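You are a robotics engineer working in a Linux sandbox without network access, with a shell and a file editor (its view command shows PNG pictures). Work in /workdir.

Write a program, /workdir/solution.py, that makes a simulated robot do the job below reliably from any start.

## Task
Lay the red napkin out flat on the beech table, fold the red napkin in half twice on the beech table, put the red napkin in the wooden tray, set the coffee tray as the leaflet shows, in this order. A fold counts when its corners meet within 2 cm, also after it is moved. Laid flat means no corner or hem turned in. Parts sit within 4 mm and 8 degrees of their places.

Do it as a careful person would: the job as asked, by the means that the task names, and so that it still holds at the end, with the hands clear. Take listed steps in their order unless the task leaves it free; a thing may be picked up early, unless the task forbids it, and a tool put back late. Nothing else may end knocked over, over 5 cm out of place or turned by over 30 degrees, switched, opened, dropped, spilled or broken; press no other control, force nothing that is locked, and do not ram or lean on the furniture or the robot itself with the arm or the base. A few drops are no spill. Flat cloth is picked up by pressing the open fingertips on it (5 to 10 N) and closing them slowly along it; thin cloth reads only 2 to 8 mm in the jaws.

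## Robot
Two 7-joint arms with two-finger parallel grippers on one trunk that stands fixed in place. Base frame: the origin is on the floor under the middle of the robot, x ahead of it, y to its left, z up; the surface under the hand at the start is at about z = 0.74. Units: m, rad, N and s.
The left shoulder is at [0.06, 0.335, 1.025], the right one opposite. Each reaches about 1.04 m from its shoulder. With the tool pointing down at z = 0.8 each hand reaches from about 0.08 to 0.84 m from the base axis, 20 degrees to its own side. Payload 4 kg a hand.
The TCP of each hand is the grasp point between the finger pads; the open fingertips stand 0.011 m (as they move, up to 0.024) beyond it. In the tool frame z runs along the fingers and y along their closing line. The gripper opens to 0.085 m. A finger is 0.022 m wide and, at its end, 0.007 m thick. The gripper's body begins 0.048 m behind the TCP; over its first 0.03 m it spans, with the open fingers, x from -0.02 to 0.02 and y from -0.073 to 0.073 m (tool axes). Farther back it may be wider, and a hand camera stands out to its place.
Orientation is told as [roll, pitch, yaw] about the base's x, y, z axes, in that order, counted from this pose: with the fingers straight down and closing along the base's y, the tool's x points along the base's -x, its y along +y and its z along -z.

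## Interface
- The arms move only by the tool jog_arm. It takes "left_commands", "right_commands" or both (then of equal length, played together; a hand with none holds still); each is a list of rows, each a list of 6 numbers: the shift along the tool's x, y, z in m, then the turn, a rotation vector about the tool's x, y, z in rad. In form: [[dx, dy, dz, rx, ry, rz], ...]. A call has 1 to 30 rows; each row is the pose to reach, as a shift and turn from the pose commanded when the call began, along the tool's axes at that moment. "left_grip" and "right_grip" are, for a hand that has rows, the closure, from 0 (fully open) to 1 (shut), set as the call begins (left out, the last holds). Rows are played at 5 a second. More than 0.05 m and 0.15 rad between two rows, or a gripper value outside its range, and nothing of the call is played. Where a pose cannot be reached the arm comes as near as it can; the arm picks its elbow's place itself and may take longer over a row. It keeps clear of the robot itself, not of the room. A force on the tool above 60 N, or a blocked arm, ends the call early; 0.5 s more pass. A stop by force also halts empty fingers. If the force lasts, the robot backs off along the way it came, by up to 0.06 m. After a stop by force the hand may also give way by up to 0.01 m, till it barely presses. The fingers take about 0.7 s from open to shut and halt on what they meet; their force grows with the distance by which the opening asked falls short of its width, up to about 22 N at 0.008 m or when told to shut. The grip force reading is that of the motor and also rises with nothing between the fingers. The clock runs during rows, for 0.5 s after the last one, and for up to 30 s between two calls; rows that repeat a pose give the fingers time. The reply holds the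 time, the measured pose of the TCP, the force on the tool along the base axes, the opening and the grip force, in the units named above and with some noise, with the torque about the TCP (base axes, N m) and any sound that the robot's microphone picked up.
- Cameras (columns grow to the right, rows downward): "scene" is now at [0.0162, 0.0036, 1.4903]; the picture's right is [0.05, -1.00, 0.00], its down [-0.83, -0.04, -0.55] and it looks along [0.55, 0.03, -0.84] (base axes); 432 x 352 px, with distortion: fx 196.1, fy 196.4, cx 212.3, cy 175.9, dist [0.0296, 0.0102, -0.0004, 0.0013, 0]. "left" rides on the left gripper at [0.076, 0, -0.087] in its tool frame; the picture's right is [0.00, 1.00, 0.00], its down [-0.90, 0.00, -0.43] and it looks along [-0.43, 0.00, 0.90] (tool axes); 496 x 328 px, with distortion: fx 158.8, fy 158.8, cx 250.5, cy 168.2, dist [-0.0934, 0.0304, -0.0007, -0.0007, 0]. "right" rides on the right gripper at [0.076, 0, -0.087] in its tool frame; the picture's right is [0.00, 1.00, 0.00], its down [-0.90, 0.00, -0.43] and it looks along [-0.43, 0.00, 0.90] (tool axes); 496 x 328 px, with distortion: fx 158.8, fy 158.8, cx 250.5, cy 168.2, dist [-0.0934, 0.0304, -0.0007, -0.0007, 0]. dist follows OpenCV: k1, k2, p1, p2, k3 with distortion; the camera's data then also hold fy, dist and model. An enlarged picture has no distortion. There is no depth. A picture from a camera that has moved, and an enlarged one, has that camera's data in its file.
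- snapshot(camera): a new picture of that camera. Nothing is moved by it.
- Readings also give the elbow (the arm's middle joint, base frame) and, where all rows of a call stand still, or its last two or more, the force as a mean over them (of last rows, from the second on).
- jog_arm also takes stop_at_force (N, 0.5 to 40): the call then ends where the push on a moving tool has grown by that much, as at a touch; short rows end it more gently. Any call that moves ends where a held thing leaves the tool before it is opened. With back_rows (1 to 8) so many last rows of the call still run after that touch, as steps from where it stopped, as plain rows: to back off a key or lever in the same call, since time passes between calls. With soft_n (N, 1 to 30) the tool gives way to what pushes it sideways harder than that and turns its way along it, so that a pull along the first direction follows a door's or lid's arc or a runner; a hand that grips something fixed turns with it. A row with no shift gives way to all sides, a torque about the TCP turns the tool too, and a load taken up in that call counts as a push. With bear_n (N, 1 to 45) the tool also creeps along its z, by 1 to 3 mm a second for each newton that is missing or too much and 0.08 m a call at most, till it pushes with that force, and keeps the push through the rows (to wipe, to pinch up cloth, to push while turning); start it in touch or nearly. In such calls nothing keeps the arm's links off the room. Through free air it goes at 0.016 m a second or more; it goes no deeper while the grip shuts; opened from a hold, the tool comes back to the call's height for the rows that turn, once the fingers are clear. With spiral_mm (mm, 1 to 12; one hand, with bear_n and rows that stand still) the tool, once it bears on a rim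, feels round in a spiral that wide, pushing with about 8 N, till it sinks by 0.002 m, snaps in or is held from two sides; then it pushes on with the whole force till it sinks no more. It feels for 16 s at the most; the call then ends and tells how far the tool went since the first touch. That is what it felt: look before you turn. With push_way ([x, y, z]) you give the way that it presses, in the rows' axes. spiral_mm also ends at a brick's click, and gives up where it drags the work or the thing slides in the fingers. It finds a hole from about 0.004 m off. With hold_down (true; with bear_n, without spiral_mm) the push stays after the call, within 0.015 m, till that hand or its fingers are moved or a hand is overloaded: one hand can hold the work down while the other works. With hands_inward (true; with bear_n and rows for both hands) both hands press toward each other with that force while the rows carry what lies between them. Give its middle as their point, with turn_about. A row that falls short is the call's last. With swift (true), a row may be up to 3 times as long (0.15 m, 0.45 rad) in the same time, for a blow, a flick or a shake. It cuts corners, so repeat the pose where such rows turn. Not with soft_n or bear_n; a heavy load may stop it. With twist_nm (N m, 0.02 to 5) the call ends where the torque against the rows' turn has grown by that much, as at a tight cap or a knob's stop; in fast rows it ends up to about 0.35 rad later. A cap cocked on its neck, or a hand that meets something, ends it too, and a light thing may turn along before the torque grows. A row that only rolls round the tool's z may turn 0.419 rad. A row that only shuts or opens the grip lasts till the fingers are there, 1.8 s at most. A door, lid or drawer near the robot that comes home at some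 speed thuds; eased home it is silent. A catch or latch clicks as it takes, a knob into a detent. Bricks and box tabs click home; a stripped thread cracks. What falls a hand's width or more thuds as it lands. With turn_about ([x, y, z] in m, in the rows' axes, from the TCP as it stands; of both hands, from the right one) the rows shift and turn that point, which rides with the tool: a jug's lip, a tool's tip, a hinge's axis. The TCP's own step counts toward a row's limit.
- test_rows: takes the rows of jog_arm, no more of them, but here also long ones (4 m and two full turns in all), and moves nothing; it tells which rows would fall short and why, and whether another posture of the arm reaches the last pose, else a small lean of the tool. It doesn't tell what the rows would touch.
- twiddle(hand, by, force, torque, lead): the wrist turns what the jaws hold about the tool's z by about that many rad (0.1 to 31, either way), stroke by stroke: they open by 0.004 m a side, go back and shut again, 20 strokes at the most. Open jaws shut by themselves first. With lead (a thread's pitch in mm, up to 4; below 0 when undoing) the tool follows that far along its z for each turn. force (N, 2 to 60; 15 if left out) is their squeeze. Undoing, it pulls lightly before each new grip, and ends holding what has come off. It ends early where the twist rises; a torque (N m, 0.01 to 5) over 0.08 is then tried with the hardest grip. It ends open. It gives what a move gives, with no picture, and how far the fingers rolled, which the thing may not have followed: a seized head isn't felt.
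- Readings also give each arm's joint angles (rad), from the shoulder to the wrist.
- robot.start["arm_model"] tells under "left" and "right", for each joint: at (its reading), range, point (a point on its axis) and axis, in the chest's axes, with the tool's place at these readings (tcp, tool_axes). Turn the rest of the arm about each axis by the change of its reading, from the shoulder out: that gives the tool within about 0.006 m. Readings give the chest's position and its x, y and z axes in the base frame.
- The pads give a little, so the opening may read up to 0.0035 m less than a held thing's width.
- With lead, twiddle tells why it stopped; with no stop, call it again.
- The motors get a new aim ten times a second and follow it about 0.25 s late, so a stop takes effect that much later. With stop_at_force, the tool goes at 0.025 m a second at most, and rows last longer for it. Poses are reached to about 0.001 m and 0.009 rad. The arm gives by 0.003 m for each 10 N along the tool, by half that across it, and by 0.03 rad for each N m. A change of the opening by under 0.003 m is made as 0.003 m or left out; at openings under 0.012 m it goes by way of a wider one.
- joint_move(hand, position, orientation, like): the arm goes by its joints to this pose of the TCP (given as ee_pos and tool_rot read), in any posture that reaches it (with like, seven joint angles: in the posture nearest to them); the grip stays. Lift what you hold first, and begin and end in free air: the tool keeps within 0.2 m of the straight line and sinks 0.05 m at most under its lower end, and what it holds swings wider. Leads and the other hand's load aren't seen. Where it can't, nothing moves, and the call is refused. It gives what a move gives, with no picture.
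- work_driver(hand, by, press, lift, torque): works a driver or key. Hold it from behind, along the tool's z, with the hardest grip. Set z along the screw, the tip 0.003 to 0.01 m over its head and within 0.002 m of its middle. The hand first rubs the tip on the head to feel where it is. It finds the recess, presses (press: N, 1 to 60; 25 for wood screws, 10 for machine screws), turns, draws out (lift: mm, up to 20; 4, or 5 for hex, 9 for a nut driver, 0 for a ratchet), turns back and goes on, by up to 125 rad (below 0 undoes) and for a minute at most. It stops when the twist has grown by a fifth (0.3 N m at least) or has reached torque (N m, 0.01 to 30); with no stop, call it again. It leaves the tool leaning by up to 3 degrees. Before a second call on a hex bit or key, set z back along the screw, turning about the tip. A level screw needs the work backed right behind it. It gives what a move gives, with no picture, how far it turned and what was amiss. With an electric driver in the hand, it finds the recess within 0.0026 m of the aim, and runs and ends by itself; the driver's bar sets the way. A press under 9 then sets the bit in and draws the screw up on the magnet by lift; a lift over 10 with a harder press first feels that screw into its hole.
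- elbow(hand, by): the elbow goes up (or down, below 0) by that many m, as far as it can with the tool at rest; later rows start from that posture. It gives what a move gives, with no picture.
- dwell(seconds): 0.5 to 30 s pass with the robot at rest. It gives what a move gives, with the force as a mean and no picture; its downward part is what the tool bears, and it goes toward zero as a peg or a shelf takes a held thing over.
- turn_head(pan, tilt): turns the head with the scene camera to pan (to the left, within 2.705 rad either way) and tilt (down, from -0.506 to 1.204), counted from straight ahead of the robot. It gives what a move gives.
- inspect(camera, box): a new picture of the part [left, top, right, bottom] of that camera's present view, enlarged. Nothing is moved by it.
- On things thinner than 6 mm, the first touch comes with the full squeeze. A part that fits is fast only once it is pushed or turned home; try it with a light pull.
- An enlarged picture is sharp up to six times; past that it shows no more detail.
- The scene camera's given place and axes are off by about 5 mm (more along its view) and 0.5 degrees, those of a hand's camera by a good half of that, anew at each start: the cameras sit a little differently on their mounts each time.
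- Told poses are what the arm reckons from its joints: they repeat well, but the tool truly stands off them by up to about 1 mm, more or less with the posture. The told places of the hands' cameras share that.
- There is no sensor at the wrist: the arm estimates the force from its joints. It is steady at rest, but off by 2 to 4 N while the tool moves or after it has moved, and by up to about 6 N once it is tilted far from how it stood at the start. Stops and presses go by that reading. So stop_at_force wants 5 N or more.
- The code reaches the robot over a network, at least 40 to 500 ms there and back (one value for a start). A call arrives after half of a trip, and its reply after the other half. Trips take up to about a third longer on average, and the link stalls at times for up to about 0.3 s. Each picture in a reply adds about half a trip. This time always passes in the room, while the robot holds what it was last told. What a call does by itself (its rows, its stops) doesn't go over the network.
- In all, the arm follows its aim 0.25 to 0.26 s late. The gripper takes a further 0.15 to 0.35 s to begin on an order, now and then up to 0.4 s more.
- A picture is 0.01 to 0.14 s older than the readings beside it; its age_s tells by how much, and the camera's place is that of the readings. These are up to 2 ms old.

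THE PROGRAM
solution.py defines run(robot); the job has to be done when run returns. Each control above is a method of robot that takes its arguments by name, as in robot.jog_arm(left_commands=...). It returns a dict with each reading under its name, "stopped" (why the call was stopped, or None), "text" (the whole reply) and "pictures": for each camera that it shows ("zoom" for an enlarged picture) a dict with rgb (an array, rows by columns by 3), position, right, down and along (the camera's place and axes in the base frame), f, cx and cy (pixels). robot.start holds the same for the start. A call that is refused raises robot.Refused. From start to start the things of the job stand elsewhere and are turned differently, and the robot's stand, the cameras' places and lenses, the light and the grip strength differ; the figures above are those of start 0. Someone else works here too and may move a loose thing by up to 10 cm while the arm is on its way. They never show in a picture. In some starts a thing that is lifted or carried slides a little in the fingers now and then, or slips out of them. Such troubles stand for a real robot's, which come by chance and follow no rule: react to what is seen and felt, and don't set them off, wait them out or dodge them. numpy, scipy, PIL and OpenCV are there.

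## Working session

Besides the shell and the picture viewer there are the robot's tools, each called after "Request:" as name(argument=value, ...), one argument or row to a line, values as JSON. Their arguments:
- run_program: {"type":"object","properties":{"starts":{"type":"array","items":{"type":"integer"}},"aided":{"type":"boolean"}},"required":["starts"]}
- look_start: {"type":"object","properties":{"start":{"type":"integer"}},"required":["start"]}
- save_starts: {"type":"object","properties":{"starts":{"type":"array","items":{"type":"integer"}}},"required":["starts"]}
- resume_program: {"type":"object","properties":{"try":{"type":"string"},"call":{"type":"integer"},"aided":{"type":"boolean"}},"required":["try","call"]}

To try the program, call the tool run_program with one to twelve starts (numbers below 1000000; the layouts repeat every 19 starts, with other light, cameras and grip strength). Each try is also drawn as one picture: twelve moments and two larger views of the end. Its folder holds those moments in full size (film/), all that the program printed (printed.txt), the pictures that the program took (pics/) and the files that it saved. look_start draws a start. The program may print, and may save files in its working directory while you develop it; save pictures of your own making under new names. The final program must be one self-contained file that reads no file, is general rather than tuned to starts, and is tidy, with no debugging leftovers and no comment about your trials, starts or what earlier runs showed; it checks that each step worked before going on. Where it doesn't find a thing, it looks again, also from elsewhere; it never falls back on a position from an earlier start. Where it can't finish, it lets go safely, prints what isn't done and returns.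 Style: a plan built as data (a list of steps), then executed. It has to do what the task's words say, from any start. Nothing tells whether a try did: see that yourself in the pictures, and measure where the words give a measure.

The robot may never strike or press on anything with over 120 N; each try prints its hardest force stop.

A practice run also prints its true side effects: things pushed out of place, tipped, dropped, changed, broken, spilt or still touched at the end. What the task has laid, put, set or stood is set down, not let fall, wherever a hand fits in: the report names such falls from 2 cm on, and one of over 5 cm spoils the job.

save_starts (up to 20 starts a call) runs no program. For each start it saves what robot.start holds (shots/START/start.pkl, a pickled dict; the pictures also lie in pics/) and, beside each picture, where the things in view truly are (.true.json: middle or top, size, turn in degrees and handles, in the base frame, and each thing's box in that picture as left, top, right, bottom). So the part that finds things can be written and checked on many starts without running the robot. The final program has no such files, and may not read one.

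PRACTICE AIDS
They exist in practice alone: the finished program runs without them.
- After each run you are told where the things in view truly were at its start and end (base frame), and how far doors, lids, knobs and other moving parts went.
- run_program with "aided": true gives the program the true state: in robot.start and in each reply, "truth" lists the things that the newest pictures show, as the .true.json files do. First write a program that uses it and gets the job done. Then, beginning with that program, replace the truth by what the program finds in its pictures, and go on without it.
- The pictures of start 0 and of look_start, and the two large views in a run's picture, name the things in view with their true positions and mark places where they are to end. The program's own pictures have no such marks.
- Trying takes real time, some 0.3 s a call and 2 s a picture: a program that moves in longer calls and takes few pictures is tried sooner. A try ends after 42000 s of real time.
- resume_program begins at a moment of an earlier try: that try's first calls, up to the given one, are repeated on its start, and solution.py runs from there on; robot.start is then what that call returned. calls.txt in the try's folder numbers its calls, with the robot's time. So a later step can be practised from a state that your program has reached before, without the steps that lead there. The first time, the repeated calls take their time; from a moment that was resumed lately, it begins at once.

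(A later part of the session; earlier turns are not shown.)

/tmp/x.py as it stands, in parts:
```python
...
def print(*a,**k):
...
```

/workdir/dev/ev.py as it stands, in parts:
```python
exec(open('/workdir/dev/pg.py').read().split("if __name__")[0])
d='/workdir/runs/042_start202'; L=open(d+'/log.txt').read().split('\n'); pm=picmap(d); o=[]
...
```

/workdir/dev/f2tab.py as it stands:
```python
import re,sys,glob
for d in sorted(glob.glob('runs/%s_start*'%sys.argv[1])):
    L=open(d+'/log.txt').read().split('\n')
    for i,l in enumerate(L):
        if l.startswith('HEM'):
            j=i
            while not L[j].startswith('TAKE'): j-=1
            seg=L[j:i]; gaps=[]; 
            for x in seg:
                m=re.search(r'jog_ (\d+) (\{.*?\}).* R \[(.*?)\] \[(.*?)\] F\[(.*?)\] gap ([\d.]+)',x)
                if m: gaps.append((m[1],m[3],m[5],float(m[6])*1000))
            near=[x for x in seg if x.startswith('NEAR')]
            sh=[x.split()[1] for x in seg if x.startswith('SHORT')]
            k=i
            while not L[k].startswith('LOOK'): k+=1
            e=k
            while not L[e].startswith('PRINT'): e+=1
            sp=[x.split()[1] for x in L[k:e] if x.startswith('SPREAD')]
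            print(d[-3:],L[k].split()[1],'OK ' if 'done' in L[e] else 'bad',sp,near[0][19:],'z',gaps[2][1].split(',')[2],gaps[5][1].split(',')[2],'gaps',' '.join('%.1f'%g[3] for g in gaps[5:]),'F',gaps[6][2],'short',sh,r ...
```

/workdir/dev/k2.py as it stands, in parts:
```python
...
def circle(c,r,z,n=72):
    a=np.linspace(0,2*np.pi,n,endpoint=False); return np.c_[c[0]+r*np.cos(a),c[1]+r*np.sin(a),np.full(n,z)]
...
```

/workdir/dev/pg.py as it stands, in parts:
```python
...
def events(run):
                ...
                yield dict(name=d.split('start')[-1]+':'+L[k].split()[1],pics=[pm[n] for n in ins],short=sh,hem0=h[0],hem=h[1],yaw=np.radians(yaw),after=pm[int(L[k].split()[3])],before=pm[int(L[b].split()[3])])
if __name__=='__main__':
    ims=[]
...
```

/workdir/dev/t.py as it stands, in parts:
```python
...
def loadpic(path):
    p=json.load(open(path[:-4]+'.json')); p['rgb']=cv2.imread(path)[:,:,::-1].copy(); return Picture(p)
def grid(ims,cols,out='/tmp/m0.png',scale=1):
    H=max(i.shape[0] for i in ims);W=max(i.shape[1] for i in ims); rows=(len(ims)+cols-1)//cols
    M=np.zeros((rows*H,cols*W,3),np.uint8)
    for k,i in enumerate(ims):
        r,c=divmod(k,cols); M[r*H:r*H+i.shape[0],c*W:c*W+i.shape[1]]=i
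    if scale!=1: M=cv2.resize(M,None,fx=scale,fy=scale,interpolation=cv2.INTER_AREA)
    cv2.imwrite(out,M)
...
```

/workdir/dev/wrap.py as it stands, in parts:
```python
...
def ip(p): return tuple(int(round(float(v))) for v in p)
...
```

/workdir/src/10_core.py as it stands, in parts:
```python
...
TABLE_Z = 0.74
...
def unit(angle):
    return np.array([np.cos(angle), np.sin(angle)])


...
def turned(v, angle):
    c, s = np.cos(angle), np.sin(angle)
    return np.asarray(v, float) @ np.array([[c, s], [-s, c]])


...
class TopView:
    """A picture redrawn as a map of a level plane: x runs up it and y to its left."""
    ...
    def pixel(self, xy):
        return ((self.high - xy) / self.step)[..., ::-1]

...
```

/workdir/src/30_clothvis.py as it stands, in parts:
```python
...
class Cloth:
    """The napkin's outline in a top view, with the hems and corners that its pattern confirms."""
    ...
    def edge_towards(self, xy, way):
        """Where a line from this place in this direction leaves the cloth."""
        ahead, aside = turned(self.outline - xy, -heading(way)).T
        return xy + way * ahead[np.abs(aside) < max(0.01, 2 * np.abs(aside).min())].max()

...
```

```bash
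cd /workdir; for d in runs/046_*; do echo $d; grep -h -E '^(TRUE (page|prewipe)|SHORT|HEM|SPREAD)' $d/log.txt | cut -c1-220; done; diff old/src_042/45_fold.py src/45_fold.py
```

```text
runs/046_start114
runs/046_start115
SHORT 11.3 [-1.7]
SHORT -35.4 [-18.4]
HEM [.369,-.047] [.369,-.027]
TRUE page 0.26 0.784 [[.3,-.048,.741],[.303,-.043,.756],[.327,-.019,.783],[.301,-.003,.754]] [5,30,33,39,40,45]
TRUE prewipe 0.26 0.767 [[.299,-.048,.742],[.303,-.043,.757],[.305,-.042,.759],[.3,-.005,.746]] [2,6,8,37,38,43]
TRUE prewipe 0.27 0.766 [[.299,-.047,.742],[.301,-.045,.754],[.3,-.042,.757],[.288,-.007,.746]] [2,3,5,37,40,41]
SHORT [-2.1,23.2] []
SPREAD 26.0 true 29/30 even [.84,.87,.84,.74]
runs/046_start116
SHORT -3.8 [-18.4]
HEM [.361,-.12] [.361,-.1]
TRUE page 0.27 0.777 [[.296,-.114,.747],[.295,-.118,.742],[.289,-.064,.769],[.295,-.068,.775]] [4,7,46,49,50,54]
TRUE prewipe 0.27 0.767 [[.296,-.115,.748],[.295,-.118,.744],[.285,-.1,.746],[.29,-.11,.747]] [3,7,9,11,18,20]
TRUE prewipe 0.27 0.766 [[.297,-.115,.748],[.295,-.118,.743],[.285,-.1,.745],[.29,-.11,.747]] [3,8,9,11,19,20]
SHORT [.7,14.3] []
SPREAD 18.3 true 20/20 even [.79,.92,.88,.83]
runs/046_start117
SHORT -2.0 [-16.9]
HEM [.421,-.106] [.421,-.086]
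TRUE page 0.26 0.775 [[.354,-.102,.744],[.352,-.052,.775],[.349,-.054,.773],[.352,-.103,.745]] [2,3,48,49,50,51]
TRUE prewipe 0.27 0.759 [[.354,-.102,.745],[.342,-.078,.748],[.346,-.087,.747],[.352,-.103,.746]] [2,9,17,17,26,26]
TRUE prewipe 0.27 0.759 [[.354,-.102,.745],[.342,-.078,.747],[.346,-.087,.746],[.352,-.103,.746]] [2,9,17,17,26,26]
SHORT [1.9,19.2] []
SPREAD 19.8 true 27/27 even [.7,.85,.87,.83]
runs/046_start118
SHORT 8.9 [3.7]
SHORT -4.7 [-4.3]
HEM [.369,-.129] [.369,-.114]
TRUE page 0.26 0.784 [[.304,-.106,.759],[.299,-.115,.75],[.296,-.119,.743],[.306,-.086,.775]] [4,10,15,20,29,34]
TRUE prewipe 0.26 0.779 [[.306,-.107,.761],[.299,-.115,.749],[.296,-.119,.743],[.305,-.083,.779]] [4,10,15,24,32,37]
TRUE prewipe 0.26 0.781 [[.302,-.11,.76],[.298,-.115,.751],[.296,-.119,.743],[.311,-.084,.781]] [4,6,10,27,33,38]
SHORT [12.2,22.3] []
SPREAD 38.1 true 23/46 even [.94,.92,.92,.91]
runs/046_start119
SHORT 0.0 [-3.1]
HEM [.368,-.168] [.368,-.156]
TRUE page 0.27 0.787 [[.303,-.176,.741],[.326,-.165,.741],[.303,-.11,.766],[.312,-.109,.771]] [9,25,57,59,65,67]
TRUE prewipe 0.28 0.774 [[.302,-.179,.741],[.323,-.169,.741],[.299,-.141,.756],[.306,-.154,.756]] [14,22,23,25,36,38]
TRUE prewipe 0.27 0.764 [[.301,-.19,.741],[.318,-.18,.741],[.298,-.157,.75],[.307,-.167,.75]] [13,17,19,23,30,33]
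runs/046_start126
SHORT 6.2 [-9.2]
SHORT -.9 [-14.9]
HEM [.364,-.062] [.364,-.044]
TRUE page 0.27 0.773 [[.325,.039,.773],[.296,-.06,.741],[.299,-.059,.751],[.302,-.044,.763]] [3,15,17,86,101,103]
TRUE prewipe 0.27 0.775 [[.3,.007,.775],[.296,-.06,.741],[.299,-.06,.749],[.296,-.048,.751]] [3,11,12,55,67,67]
TRUE prewipe 0.27 0.76 [[.288,-.033,.753],[.296,-.061,.741],[.299,-.06,.748],[.294,-.048,.75]] [3,12,13,16,29,29]
SHORT [-2.2,20.0] []
SPREAD 23.8 true 26/27 even [.83,.92,.89,.8]
runs/046_start127
SHORT 0.4 [-10.9]
HEM [.424,-.117] [.424,-.099]
TRUE page 0.26 0.777 [[.353,-.117,.741],[.353,-.112,.742],[.356,-.064,.752],[.36,-.061,.777]] [5,5,48,51,53,56]
TRUE prewipe 0.26 0.776 [[.353,-.117,.741],[.353,-.112,.742],[.358,-.069,.757],[.353,-.063,.776]] [5,7,43,48,49,54]
TRUE prewipe 0.26 0.77 [[.353,-.117,.741],[.353,-.112,.742],[.358,-.083,.753],[.352,-.1,.757]] [5,12,17,18,29,34]
SHORT [7.4,5.5] []
SPREAD 10.3 true 24/26 even [.89,.88,.92,.92]
TRUE prewipe 0.25 0.778 [[.474,.347,.746],[.473,.352,.747],[.466,.377,.761],[.467,.363,.766]] [5,12,14,17,25,31]
SHORT [3.4,12.8] []
SPREAD 13.2 true 29/29 even [.94,.95,.95,.94]
runs/046_start128
SHORT 45.9 [49.4]
SHORT 29.0 [30.7]
SHORT 10.3 [14.8]
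HEM [.369,-.119] [.369,-.099]
TRUE page 0.31 0.775 [[.298,-.133,.768],[.303,-.12,.742],[.299,-.117,.741],[.288,.047,.741]] [4,13,16,164,167,180]
TRUE prewipe 0.32 0.766 [[.298,-.144,.747],[.3,-.12,.741],[.299,-.117,.741],[.289,.044,.741]] [3,24,27,161,164,188]
TRUE prewipe 0.32 0.764 [[.298,-.144,.746],[.3,-.12,.741],[.299,-.117,.741],[.289,.044,.741]] [3,24,27,161,164,188]
runs/046_start129
SHORT -13.9 [-15.7]
HEM [.37,-.067] [.37,-.047]
TRUE page 0.25 0.781 [[.31,-.017,.779],[.314,-.064,.742],[.303,-.066,.742],[.316,-.01,.781]] [9,11,47,49,54,57]
TRUE prewipe 0.26 0.792 [[.309,-.061,.755],[.312,-.064,.742],[.303,-.066,.742],[.323,-.014,.792]] [4,7,9,49,51,55]
TRUE prewipe 0.26 0.764 [[.308,-.064,.743],[.312,-.065,.742],[.303,-.068,.742],[.317,-.06,.758]] [4,6,7,9,9,16]
SHORT 0.1 [-6.9]
HEM [.367,-.064] [.368,-.045]
TRUE page 0.26 0.791 [[.3,-.062,.745],[.311,-.01,.791],[.321,.016,.775],[.299,-.054,.74]] [8,27,45,53,73,80]
TRUE prewipe 0.27 0.755 [[.3,-.062,.741],[.291,-.038,.749],[.295,-.032,.749],[.299,-.058,.74]] [4,7,21,25,26,30]
TRUE prewipe 0.27 0.755 [[.3,-.062,.741],[.29,-.038,.749],[.295,-.031,.749],[.299,-.058,.74]] [4,8,21,26,27,31]
runs/046_start130
SHORT -13.9 [-13.7]
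HEM [.424,-.107] [.423,-.087]
TRUE page 0.25 0.793 [[.35,-.101,.746],[.351,-.097,.744],[.371,-.04,.779],[.361,-.043,.78]] [4,10,54,59,60,64]
TRUE prewipe 0.26 0.759 [[.349,-.101,.745],[.351,-.097,.743],[.358,-.098,.746],[.348,-.103,.746]] [2,4,6,7,9,11]
TRUE prewipe 0.26 0.76 [[.349,-.101,.745],[.351,-.097,.743],[.355,-.097,.749],[.348,-.103,.747]] [2,4,4,6,7,9]
SHORT [3.2,.9] []
SPREAD 6.2 true 6/7 even [.94,.95,.92,.94]
TRUE prewipe 0.25 0.769 [[.455,.356,.752],[.452,.356,.751],[.455,.362,.753],[.458,.354,.754]] [3,3,6,6,6,8]
SHORT [6.3,7.4] []
SPREAD 10.4 true 8/8 even [.93,.92,.95,.92]
runs/046_start131
SHORT -5.4 [3.3]
HEM [.411,-.121] [.411,-.107]
TRUE page 0.26 0.781 [[.385,-.057,.78],[.369,-.059,.777],[.348,-.118,.742],[.344,-.111,.741]] [8,16,57,62,67,71]
TRUE prewipe 0.26 0.769 [[.356,-.103,.769],[.354,-.097,.764],[.347,-.118,.743],[.344,-.111,.741]] [6,7,14,17,17,22]
TRUE prewipe 0.27 0.765 [[.352,-.106,.761],[.355,-.109,.763],[.347,-.118,.743],[.343,-.111,.741]] [4,8,10,12,12,12]
18c18,19
<             (0.8, 0.795, 0.62), (1.05, 0.758, 0.82)]
---
>             (0.7, 0.797, 0.62), (0.9, 0.758, 0.82)]
> CREASE_TO_HEM = 0.1445   # when the turned half lies right
30c31
< def shortfall(stripes_now, stripes_before):
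---
> def shortfall(stripes_now, stripes_before, roughly=0.01):
32c33
<     return wrap(stripes_now - stripes_before - 0.01, CHECK_PERIOD) + 0.01
---
>     return wrap(stripes_now - stripes_before - roughly, CHECK_PERIOD) + roughly
52,53c53,57
<     return (is_rectangle(cloth, (NAPKIN / 2, NAPKIN / 2), 0.016) and min(map(cloth.evenness, range(4))) > 0.6
<             and corner_spread(job, cloth, np.argmin(length(cloth.frame() - where))) < limit)
---
>     if not is_rectangle(cloth, (NAPKIN / 2, NAPKIN / 2), 0.016):
>         return False
>     loose = np.argmin(length(cloth.frame() - where))
>     return (min(map(cloth.evenness, range(4))) > 0.4 and cloth.evenness(loose) > 0.77
>             and corner_spread(job, cloth, loose) < limit)
128c132
<     """Watch the turned half's stripes from above, and draw it on till its hem will come to lie on the hem below.
---
>     """Watch the turned half from above, and draw it on till its hem will come to lie on the hem below.
130c134
<     Returns the middle of the hem below.
---
>     The crease's place tells roughly how far that is, the stripes tell it exactly. Returns the middle of the hem below.
135c139
<     for look in range(2):
---
>     for look in range(3):
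142,143c146,149
<         short = shortfall(cloth.first_stripe(hem - PAGE_ASIDE * forward, -way, PIN_DEPTH), first_stripe) + PAGE_OVER
<         if abs(short) < 0.003:
---
>         crease = np.median([(hem - cloth.edge_towards(hem + aside * forward, -way)) @ way for aside in (-0.04, 0, 0.04)])
>         roughly = 0.002 + 1.4 * (crease - CREASE_TO_HEM)
>         short = shortfall(cloth.first_stripe(hem - PAGE_ASIDE * forward, -way, PIN_DEPTH), first_stripe, roughly) + PAGE_OVER
>         if short < 0.0025:
145c151
<         rig.move({"right": shifted(rig.aim["right"], xy=np.clip(short, -0.01, 0.02) * way)}, speed=0.05, rest=1, go_on=True)
---
>         rig.move({"right": shifted(rig.aim["right"], xy=min(short, 0.02) * way)}, speed=0.05, rest=1, go_on=True)
149,150c155,156
< def lay_hem(job, hem, way):
<     """Wipe down the top hem at this place, where the jaws have bent it up, and press it."""
---
> def wipe_down(job, hand, edge, way, floor=TABLE_Z):
>     """Wipe the folded napkin's top layers down toward this point of their edge, and press them."""
152,156c158,162
<     path = [fingertips_at(hem - inset * way, TABLE_Z + height, across_yaw("right", way)) for inset, height in WIPE]
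<     rig.dash({"right": within_reach("right", shifted(path[0], 0.045))}, {"right": 0.0})
<     lead(job, "right", path, speed=0.07, rest=1)
<     rig.stay(["right"], rows=4, bear_n=8)
<     rig.move({"right": shifted(rig.aim["right"], 0.06)}, speed=0.15, go_on=True)
---
>     path = [fingertips_at(edge - inset * way, floor + height, across_yaw(hand, way)) for inset, height in WIPE]
>     rig.dash({hand: within_reach(hand, shifted(path[0], 0.045))}, {hand: 0.0})
>     lead(job, hand, path, speed=0.07, rest=1)
>     rig.stay([hand], rows=4, bear_n=8)
>     rig.move({hand: shifted(rig.aim[hand], 0.06)}, speed=0.15, go_on=True)
184c190,191
<     lay_hem(job, hem + PAGE_ASIDE * nearer, way)
---
>     for aside in (PAGE_ASIDE, 0.05):
>         wipe_down(job, "right", hem + aside * nearer, way)
208a216,220
>     cloth = look_into_tray(job)
>     if is_rectangle(cloth, (NAPKIN / 2, NAPKIN / 2), 0.025):
>         loose = min(cloth.frame(), key=lambda corner: corner @ way)
>         outward = direction(loose - cloth.middle)
>         wipe_down(job, "left", loose - 0.008 * outward, outward, TRAY_FLOOR_Z)
```

```bash
cd /workdir; grep -h '^HEM' runs/042_*/log.txt | head -30 | tr '\n' ';'; echo; diff old/src_042/30_clothvis.py src/30_clothvis.py; cat > dev/pm.py <<'E'
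exec(open('/workdir/dev/pg.py').read().split("if __name__")[0])
ims=[]
for e in list(events(sys.argv[1]))[:12]:
    way=unit(e['yaw']+np.pi/2); way*=-np.sign(way[1]); hem=e['hem0']; low,high=hem-(0.13,0.06),hem+(0.13,0.2)
    v=TopView(loadpic(e['pics'][0]),low,high,z=TABLE_Z+0.002); c=Cloth(v,v.xy[...,0]>0); fw=turned(way,np.pi/2)
    o=np.clip(v.rgb[...,::-1]-4,0,255).astype(np.uint8).copy()
    for p in c.outline[::2]: cv2.circle(o,ip(v.pixel(p)),0,(0,255,0),-1)
    cv2.circle(o,ip(v.pixel(hem)),2,(255,0,0),-1)
    ends=[(c.edge_towards(hem+a*fw,way)-hem)@way for a in (-0.064, 0.008, 0.021, 0.034, 0.047, 0.06)]
    print(e['name'],(1000*np.array(ends)).round(0))
    cv2.putText(o,e['name'],(2,12),0,0.45,(0,0,0),1); ims.append(o)
grid(ims,6)
E
python3 dev/pm.py 046
```

```text
HEM [.366,-.119] [.366,-.109];HEM [.365,-.12] [.365,-.11];HEM [.371,-.117] [.371,-.102];HEM [.369,-.049] [.369,-.043];HEM [.361,-.065] [.361,-.056];HEM [.36,-.059] [.36,-.051];HEM [.411,-.123] [.412,-.11];HEM [.409,-.115] [.409,-.109];HEM [.409,-.12] [.409,-.11];HEM [.413,-.122] [.413,-.112];HEM [.362,-.12] [.362,-.108];HEM [.368,-.121] [.368,-.111];HEM [.364,-.126] [.364,-.114];HEM [.403,-.071] [.401,-.059];HEM [.418,-.122] [.418,-.114];HEM [.414,-.12] [.414,-.109];HEM [.419,-.122] [.419,-.111];HEM [.412,-.122] [.412,-.115];HEM [.414,-.122] [.414,-.114];HEM [.432,-.11] [.432,-.108];HEM [.428,-.113] [.428,-.107];HEM [.423,-.107] [.423,-.099];HEM [.425,-.111] [.425,-.108];HEM [.428,-.112] [.428,-.104];HEM [.417,-.069] [.417,-.063];HEM [.42,-.071] [.419,-.061];HEM [.369,-.04] [.369,-.036];HEM [.371,-.051] [.371,-.05];HEM [.369,-.116] [.369,-.108];
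48,49c48,51
<         mask = (tint < limit) & (view.red > min(wood_red - 0.55, -0.1)) & bright & usable
<         mask = ndimage.binary_opening(mask | checks, np.ones((3, 3)))
---
>         mask = (tint < limit) & (view.red > min(wood_red - 0.55, -0.1)) & bright & usable | checks
>         shaded_wood = (tint > limit - 0.06) & (view.rgb[..., 2] < 1.15 * np.median(view.rgb[..., 2][wood])) & ~checks
>         sure = ndimage.binary_opening(mask & ~shaded_wood, np.ones((3, 3)))
>         mask = ndimage.binary_opening(mask, np.ones((3, 3))) & ndimage.grey_closing(sure, 13)
171a174,177
> 
>     def confirmed(self):
>         """For each corner of the frame, whether the pattern shows a true corner there."""
>         return np.array([any(length(corner.xy - xy) < 0.02 for corner in self.corners) for xy in self.frame()])
115:13 [ -8. -51. -10. -10. -13. -23.]
116:24 [ -0.   7. -21. -20. -19. -19.]
117:14 [  5.  11. -12. -10. -10. -24.]
118:19 [ -9. -13. -13. -13. -13. -13.]
119:11 [  3.   1. -14. -16. -12. -12.]
126:10 [  7.  56. -30.   4.   4. -16.]
127:16 [ -1.   6. -18. -17. -17. -16.]
128:17 [  0. -34. -22. -19.  -1.  -1.]
129:08 [ -2.  48. -37. -25.  -9.  -9.]
129:25 [  1.  47. -17. -17. -18. -18.]
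130:10 [ -6. -19. -19. -19. -18. -19.]
131:20 [ -6.   1. -14. -14. -14. -18.]
```

Request:
save_starts(
  starts=[1],
)

```text
shots/1: start.pkl, pics/000_scene.true.json, pics/000_right.true.json, pics/000_left.true.json
```

View /tmp/m0.png

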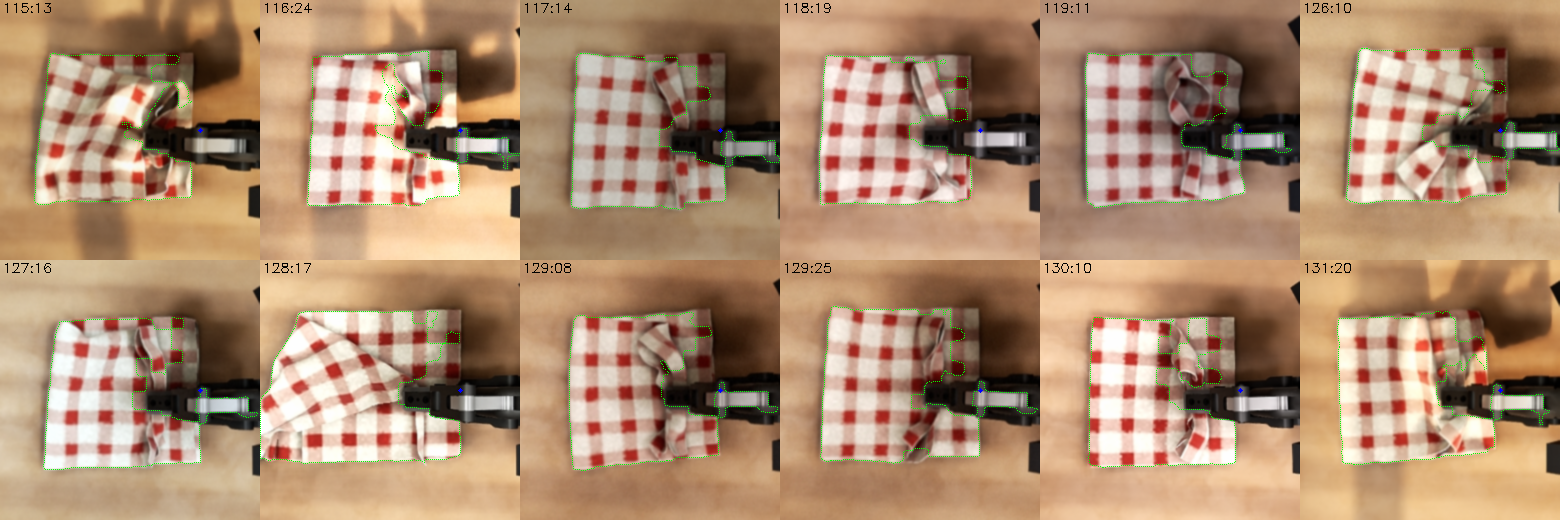

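```bash
cd /workdir; grep -n 'PAGE_ASIDE =\|PAGE_DEPTH =\|PAGE_OVER =\|PAGE_SKEW =' old/*/45_fold.py; ls runs | sed 's/_start.*//' | uniq -c | tr '\n' ' '; echo; python3 dev/f2tab.py 040; python3 dev/ly.py 040; python3 dev/f2tab.py 042; for f in dev/e[2-8]*.py; do echo "== $f"; grep -h '^def \|"""' $f | head -12; done
```

```text
old/src_033/45_fold.py:14:PAGE_DEPTH = 0.103       # from the hem to where the turned half lies smooth while the jaws still hold it
old/src_039/45_fold.py:6:PAGE_DEPTH = 0.046       # from the hem to the fingertips that hold it for the second fold
old/src_039/45_fold.py:7:PAGE_ASIDE = 0.005       # from that hem's middle toward the loose corners
old/src_042/45_fold.py:6:PAGE_DEPTH = 0.046       # from the hem to the fingertips that hold it for the second fold
old/src_042/45_fold.py:7:PAGE_ASIDE = 0.005       # from that hem's middle toward the loose corners
old/src_042/45_fold.py:8:PAGE_OVER = 0.002        # the turned half is laid this much long, as towing draws it back,
old/src_042/45_fold.py:9:PAGE_SKEW = 0.004        # and this much toward the loose corners
old/src_045/45_fold.py:6:PAGE_DEPTH = 0.046       # from the hem to the fingertips that hold it for the second fold
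old/src_045/45_fold.py:7:PAGE_ASIDE = 0.005       # from that hem's middle toward the loose corners
old/src_045/45_fold.py:8:PAGE_OVER = 0.002        # the turned half is laid this much long, as towing draws it back,
old/src_045/45_fold.py:9:PAGE_SKEW = 0.004        # and this much toward the loose corners
      1 002       4 003      10 004      12 005       1 006      12 007       1 008       1 009       1 010       1 011       1 012       1 013       1 014      12 015      12 016       1 017       1 018       1 019       1 020       1 021       1 022       1 023       1 024       1 025       1 026       1 027       1 028       1 029       1 030       1 031       6 032      12 033       1 034       1 035       1 036       1 037       1 038       1 039      12 040       1 041      12 042       3 044      12 046 
t20 19 OK  ['16.0']  [-2.0,-4.0]} z .76 .765 gaps 2.7 2.4 2.4 2.4 F -1.0,0,-1.0 short ['-3.8', '-.8'] [.148,.149,.147,.147]
t24 08 bad []  [-6.0,-3.0]} z .761 .765 gaps 6.0 2.9 2.9 2.9 F 1.0,2.0,-2.0 short ['-5.6', '-.5'] [.151,.15,.147,.146]
t24 18 OK  ['7.0']  [-7.0,-3.0]} z .761 .765 gaps 4.0 3.6 3.6 3.6 F 1.0,2.0,-2.0 short ['-1.1', '-.8'] [.149,.148,.149,.147]
t27 09 OK  ['15.6']  [6.0,-14.0]} z .76 .765 gaps 2.6 2.6 F -1.0,-5.0,1.0 short ['2.9'] [.153,.143,.143,.145]
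t29 14 OK  ['12.6']  [3.0,-3.0]} z .761 .766 gaps 3.3 2.6 F 1.0,1.0,.0 short ['0.4'] [.149,.152,.148,.144]
t35 11 bad []  [-1.0,-3.0]} z .761 .766 gaps 7.0 2.2 2.2 F -1.0,0,3.0 short ['16.2', '3.9'] [.154,.172,.154,.127]
t38 12 bad []  [-10,-7.0]} z .761 .766 gaps 6.4 2.0 2.0 F 0,1.0,-1.0 short ['10.8', '5.1'] [.179,.224,.142,.144]
t41 08 OK  ['10.7']  [3.0,6.0]} z .76 .765 gaps 4.4 3.6 F 1.0,0,1.0 short ['2.0'] [.156,.152,.148,.144]
t45 09 OK  ['9.7']  [0,4.0]} z .762 .765 gaps 7.1 3.2 3.2 F -2.0,4.0,-.0 short ['21.7', '5.2'] [.153,.151,.144,.149]
20 19 table   1   1   1 |   2  -5   2 | -18   2  17 | max 20 3d 25 head -92
20 21 tray    2  -2   0 |   6 -23 -10 | -11 -23  -3 | max 25 3d 25 head -28
24 08 table   3   2   1 |   6  -2   7 | -15  -6  23 | max 21 3d 29 head -90
24 18 table  -1  -1   2 |  -2   3   7 |  -7   4   7 | max 8 3d 10 head -91
24 20 tray   -1  -3   5 |  -4  -5   6 | -17  -6   6 | max 18 3d 18 head -72
27 09 table   0  -4   1 | -14  -6  29 | -22  -1  25 | max 22 3d 33 head -92
27 11 tray   -3  -3   1 |   0 -10  12 | -15  -4  10 | max 16 3d 18 head -71
29 14 table   4   0   2 |   9 -10  -4 |  -8   3  17 | max 21 3d 29 head -91
29 16 tray    0  -1   2 |   5  -9   1 | -18   2  15 | max 24 3d 28 head -80
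35 11 table   2   2   0 |  27  -7   9 | -29   3   6 | max 57 3d 57 head -97
41 08 table  -2  -1   2 |   2  -5   7 |  -7  -2   6 | max 9 3d 9 head -90
41 10 tray   -2  -4   1 |  -4 -14   7 | -13 -12   6 | max 17 3d 18 head -79
45 09 table   4  -1   0 |   6  -4   2 |   2  -1   7 | max 7 3d 7 head -89
45 11 tray    4   0   0 |   2  -5   2 |  -2   0   7 | max 6 3d 9 head -60
200 11 bad []  [-2.0,1.0]} z .761 .767 gaps 6.7 3.6 3.6 F 1.0,0,-1.0 short ['-5.4', '-4.3'] [.149,.147,.146,.14]
200 36 bad []  [-1.0,1.0]} z .761 .766 gaps 3.1 3.1 F 0,1.0,-.0 short ['-4.2'] [.148,.143,.149,.153]
200 47 bad []  [-1.0,1.0]} z .761 .766 gaps 3.1 3.1 3.1 3.1 F 0,0,-2.0 short ['24.3', '3.6'] [.149,.169,.142,.156]
201 12 OK  ['7.5']  [-1.0,1.0]} z .76 .765 gaps 6.0 2.7 2.7 F -2.0,0,-2.0 short ['2.2', '-3.0'] [.146,.151,.149,.148]
202 50 bad []  [-1.0,1.0]} z .76 .765 gaps 3.2 2.8 2.8 2.8 F 0,2.0,-3.0 short ['-6.9', '-5.3'] [.182,.153,.148,.152]
202 62 OK  ['12.4']  [-3.0,.0]} z .76 .765 gaps 2.8 2.8 F 0,0,-3.0 short ['0.7'] [.16,.155,.152,.146]
203 08 bad []  [-1.0,-1.0]} z .761 .766 gaps 2.3 2.3 2.3 F -1.0,0,-2.0 short ['14.1', '-3.3'] [.153,.165,.149,.165]
203 28 bad ['17.3']  [-2.0,-3.0]} z .761 .765 gaps 2.3 2.3 2.3 F 1.0,-1.0,-.0 short ['14.0', '-3.2'] [.148,.15,.154,.156]
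203 37 bad []  [-1.0,-3.0]} z .761 .765 gaps 3.6 3.6 3.6 3.6 F 1.0,-2.0,.0 short ['26.3', '7.2'] [.152,.172,.154,.162]
203 52 OK  ['13.8']  [-2.0,-3.0]} z .761 .766 gaps 6.4 2.9 F 1.0,-2.0,.0 short ['-4.1'] [.148,.149,.154,.153]
204 19 bad []  [-2.0,-3.0]} z .76 .765 gaps 3.7 3.0 3.0 F -1.0,2.0,.0 short ['20.4', '-1.5'] [.152,.166,.147,.167]
204 30 bad []  [-1.0,-4.0]} z .761 .766 gaps 1.9 2.2 2.2 F 0,1.0,1.0 short ['15.1', '-2.1'] [.152,.159,.15,.164]
204 52 bad []  [-3.0,-4.0]} z .761 .765 gaps 3.3 3.0 3.0 3.0 F -1.0,2.0,1.0 short ['24.3', '2.4'] [.152,.175,.147,.158]
205 08 OK  ['15.5']  [-4.0,-1.0]} z .76 .765 gaps 4.0 3.2 F -2.0,0,-1.0 short ['-4.7'] [.156,.152,.156,.152]
206 08 bad ['18.1']  [-3.0,-3.0]} z .761 .765 gaps 3.2 3.2 3.2 3.2 F -2.0,-1.0,1.0 short ['-5.7', '-5.1'] [.152,.158,.153,.146]
206 20 bad []  [-2.0,-2.0]} z .76 .765 gaps 3.2 3.2 3.2 F -1.0,1.0,-1.0 short ['18.2', '-1.8'] [.153,.164,.155,.151]
206 29 bad []  [-3.0,-3.0]} z .76 .765 gaps 2.8 2.3 2.3 F 1.0,0,2.0 short ['19.3', '-2.0'] [.156,.154,.143,.16]
206 39 bad ['31.9']  [-2.0,-2.0]} z .761 .765 gaps 3.2 3.2 3.2 F 0,1.0,.0 short ['-5.9', '-4.7'] [.154,.16,.142,.159]
206 50 OK  ['12.0']  [-1.0,-2.0]} z .761 .765 gaps 7.6 3.9 3.9 F 0,-3.0,3.0 short ['-5.8', '-4.9'] [.15,.153,.155,.147]
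207 08 bad []  [1.0,1.0]} z .76 .765 gaps 2.9 2.4 2.4 F 3.0,-1.0,-.0 short ['22.7', '-.0'] [.158,.164,.146,.162]
207 20 bad []  [1.0,1.0]} z .76 .765 gaps 7.2 2.4 2.4 F 1.0,0,-1.0 short ['1.3', '-1.6'] [.15,.156,.15,.153]
207 32 bad []  [0,1.0]} z .76 .765 gaps 2.9 2.4 2.4 2.4 F 1.0,-1.0,-.0 short ['26.0', '4.0'] [.151,.163,.141,.171]
207 44 OK  ['13.2']  [0,.0]} z .76 .765 gaps 6.5 3.2 3.2 F 0,1.0,1.0 short ['3.3', '-2.2'] [.145,.148,.152,.15]
207 69 bad []  [1.0,1.0]} z .76 .765 gaps 4.3 2.9 F 2.0,0,-2.0 short ['-1.9'] [.149,.153,.145,.147]
208 12 bad ['17.1']  [-1.0,-2.0]} z .761 .765 gaps 4.4 3.6 F -1.0,-1.0,.0 short ['-2.9'] [.151,.159,.149,.145]
208 28 OK  ['9.1']  [-1.0,-2.0]} z .761 .766 gaps 4.0 3.6 3.6 F -4.0,-1.0,-.0 short ['-5.1', '-4.5'] [.155,.15,.148,.15]
209 16 OK  ['9.6']  [-2.0,3.0]} z .76 .767 gaps 4.8 2.9 F 2.0,2.0,-2.0 short ['-.2'] [.144,.144,.149,.151]
210 14 OK  ['14.1']  [0,1.0]} z .76 .764 gaps 3.2 3.2 F 0,2.0,-3.0 short ['-1.4'] [.151,.157,.146,.149]
211 25 OK  ['8.6']  [-3.0,.0]} z .761 .766 gaps 8.5 4.1 F 0,0,1.0 short ['-3.0'] [.146,.151,.146,.147]
== dev/e2.py
def U(a): return np.array([np.cos(a),np.sin(a)])
def ang(v): return np.arctan2(v[1],v[0])
def tip(gap): return float(np.interp(gap,[0,0.03,0.05,0.07,0.085],[0.0245,0.0235,0.0215,0.0165,0.011]))
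def yaw_for(h,theta):
    """camera on the cloth's side if the wrist allows"""
        """goals: hand -> list of (pos,yaw); turns the long way as told"""
def corner_at(C,i,r=0.02):
def run(robot):
== dev/e3.py
def run(robot):
== dev/e4.py
def corners_true():
def close_up(job,hands,tag):
def far_pinch(job,par,g):
def run(robot):
== dev/e5.py
def corners_true():
def close_up(job,hands,tag,r=0.06):
def side_view(job,tag):
def pinch_at(job,spots,yaws,g,tag,force=7):
def tipped(xy,z,yaw,way,lean):
    """pose whose closed fingertips are at xy,z"""
def release(job,hands,way,tag):
def folds(job):
def keep(job,name,P):
def coffee_views(job):
def run(robot):
== dev/e6.py
def corners_true():
def close_up(job,hands,tag,r=0.06):
def side_view(job,tag):
def pinch_at(job,spots,yaws,g,tag,force=7):
def tipped(xy,z,yaw,way,lean,pitch=0.0):
def release(job,hands,way,tag):
def zoom(job,h,tag):
def folds(job):
def run(robot):
== dev/e7.py
def corners_true():
def close_up(job,hands,tag,r=0.06):
def side_view(job,tag):
def pinch_at(job,spots,yaws,g,tag,force=7):
def tipped(xy,z,yaw,way,lean,pitch=0.0):
def release(job,hands,way,tag):
def zoom(job,h,tag,r=0.045):
def go(job,ws,**k):
def spread_of(): C=corners_true(); return max(length(a-b) for a in C for b in C)
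def fold2(job):
def carry(job,spots,line,w):
def run(robot):
== dev/e8body.py
def corners_true():
def close_up(job,hands,tag,r=0.06):
def side_view(job,tag):
def pinch_at(job,spots,yaws,g,tag,force=7):
def tipped(xy,z,yaw,way,lean,pitch=0.0):
def release(job,hands,way,tag):
def zoom(job,h,tag,r=0.045):
def go(job,ws,**k):
def spread_of(): C=corners_true(); return max(length(a-b) for a in C for b in C)
def fold2(job):
def carry(job,spots,line,w):
def run(robot):
```

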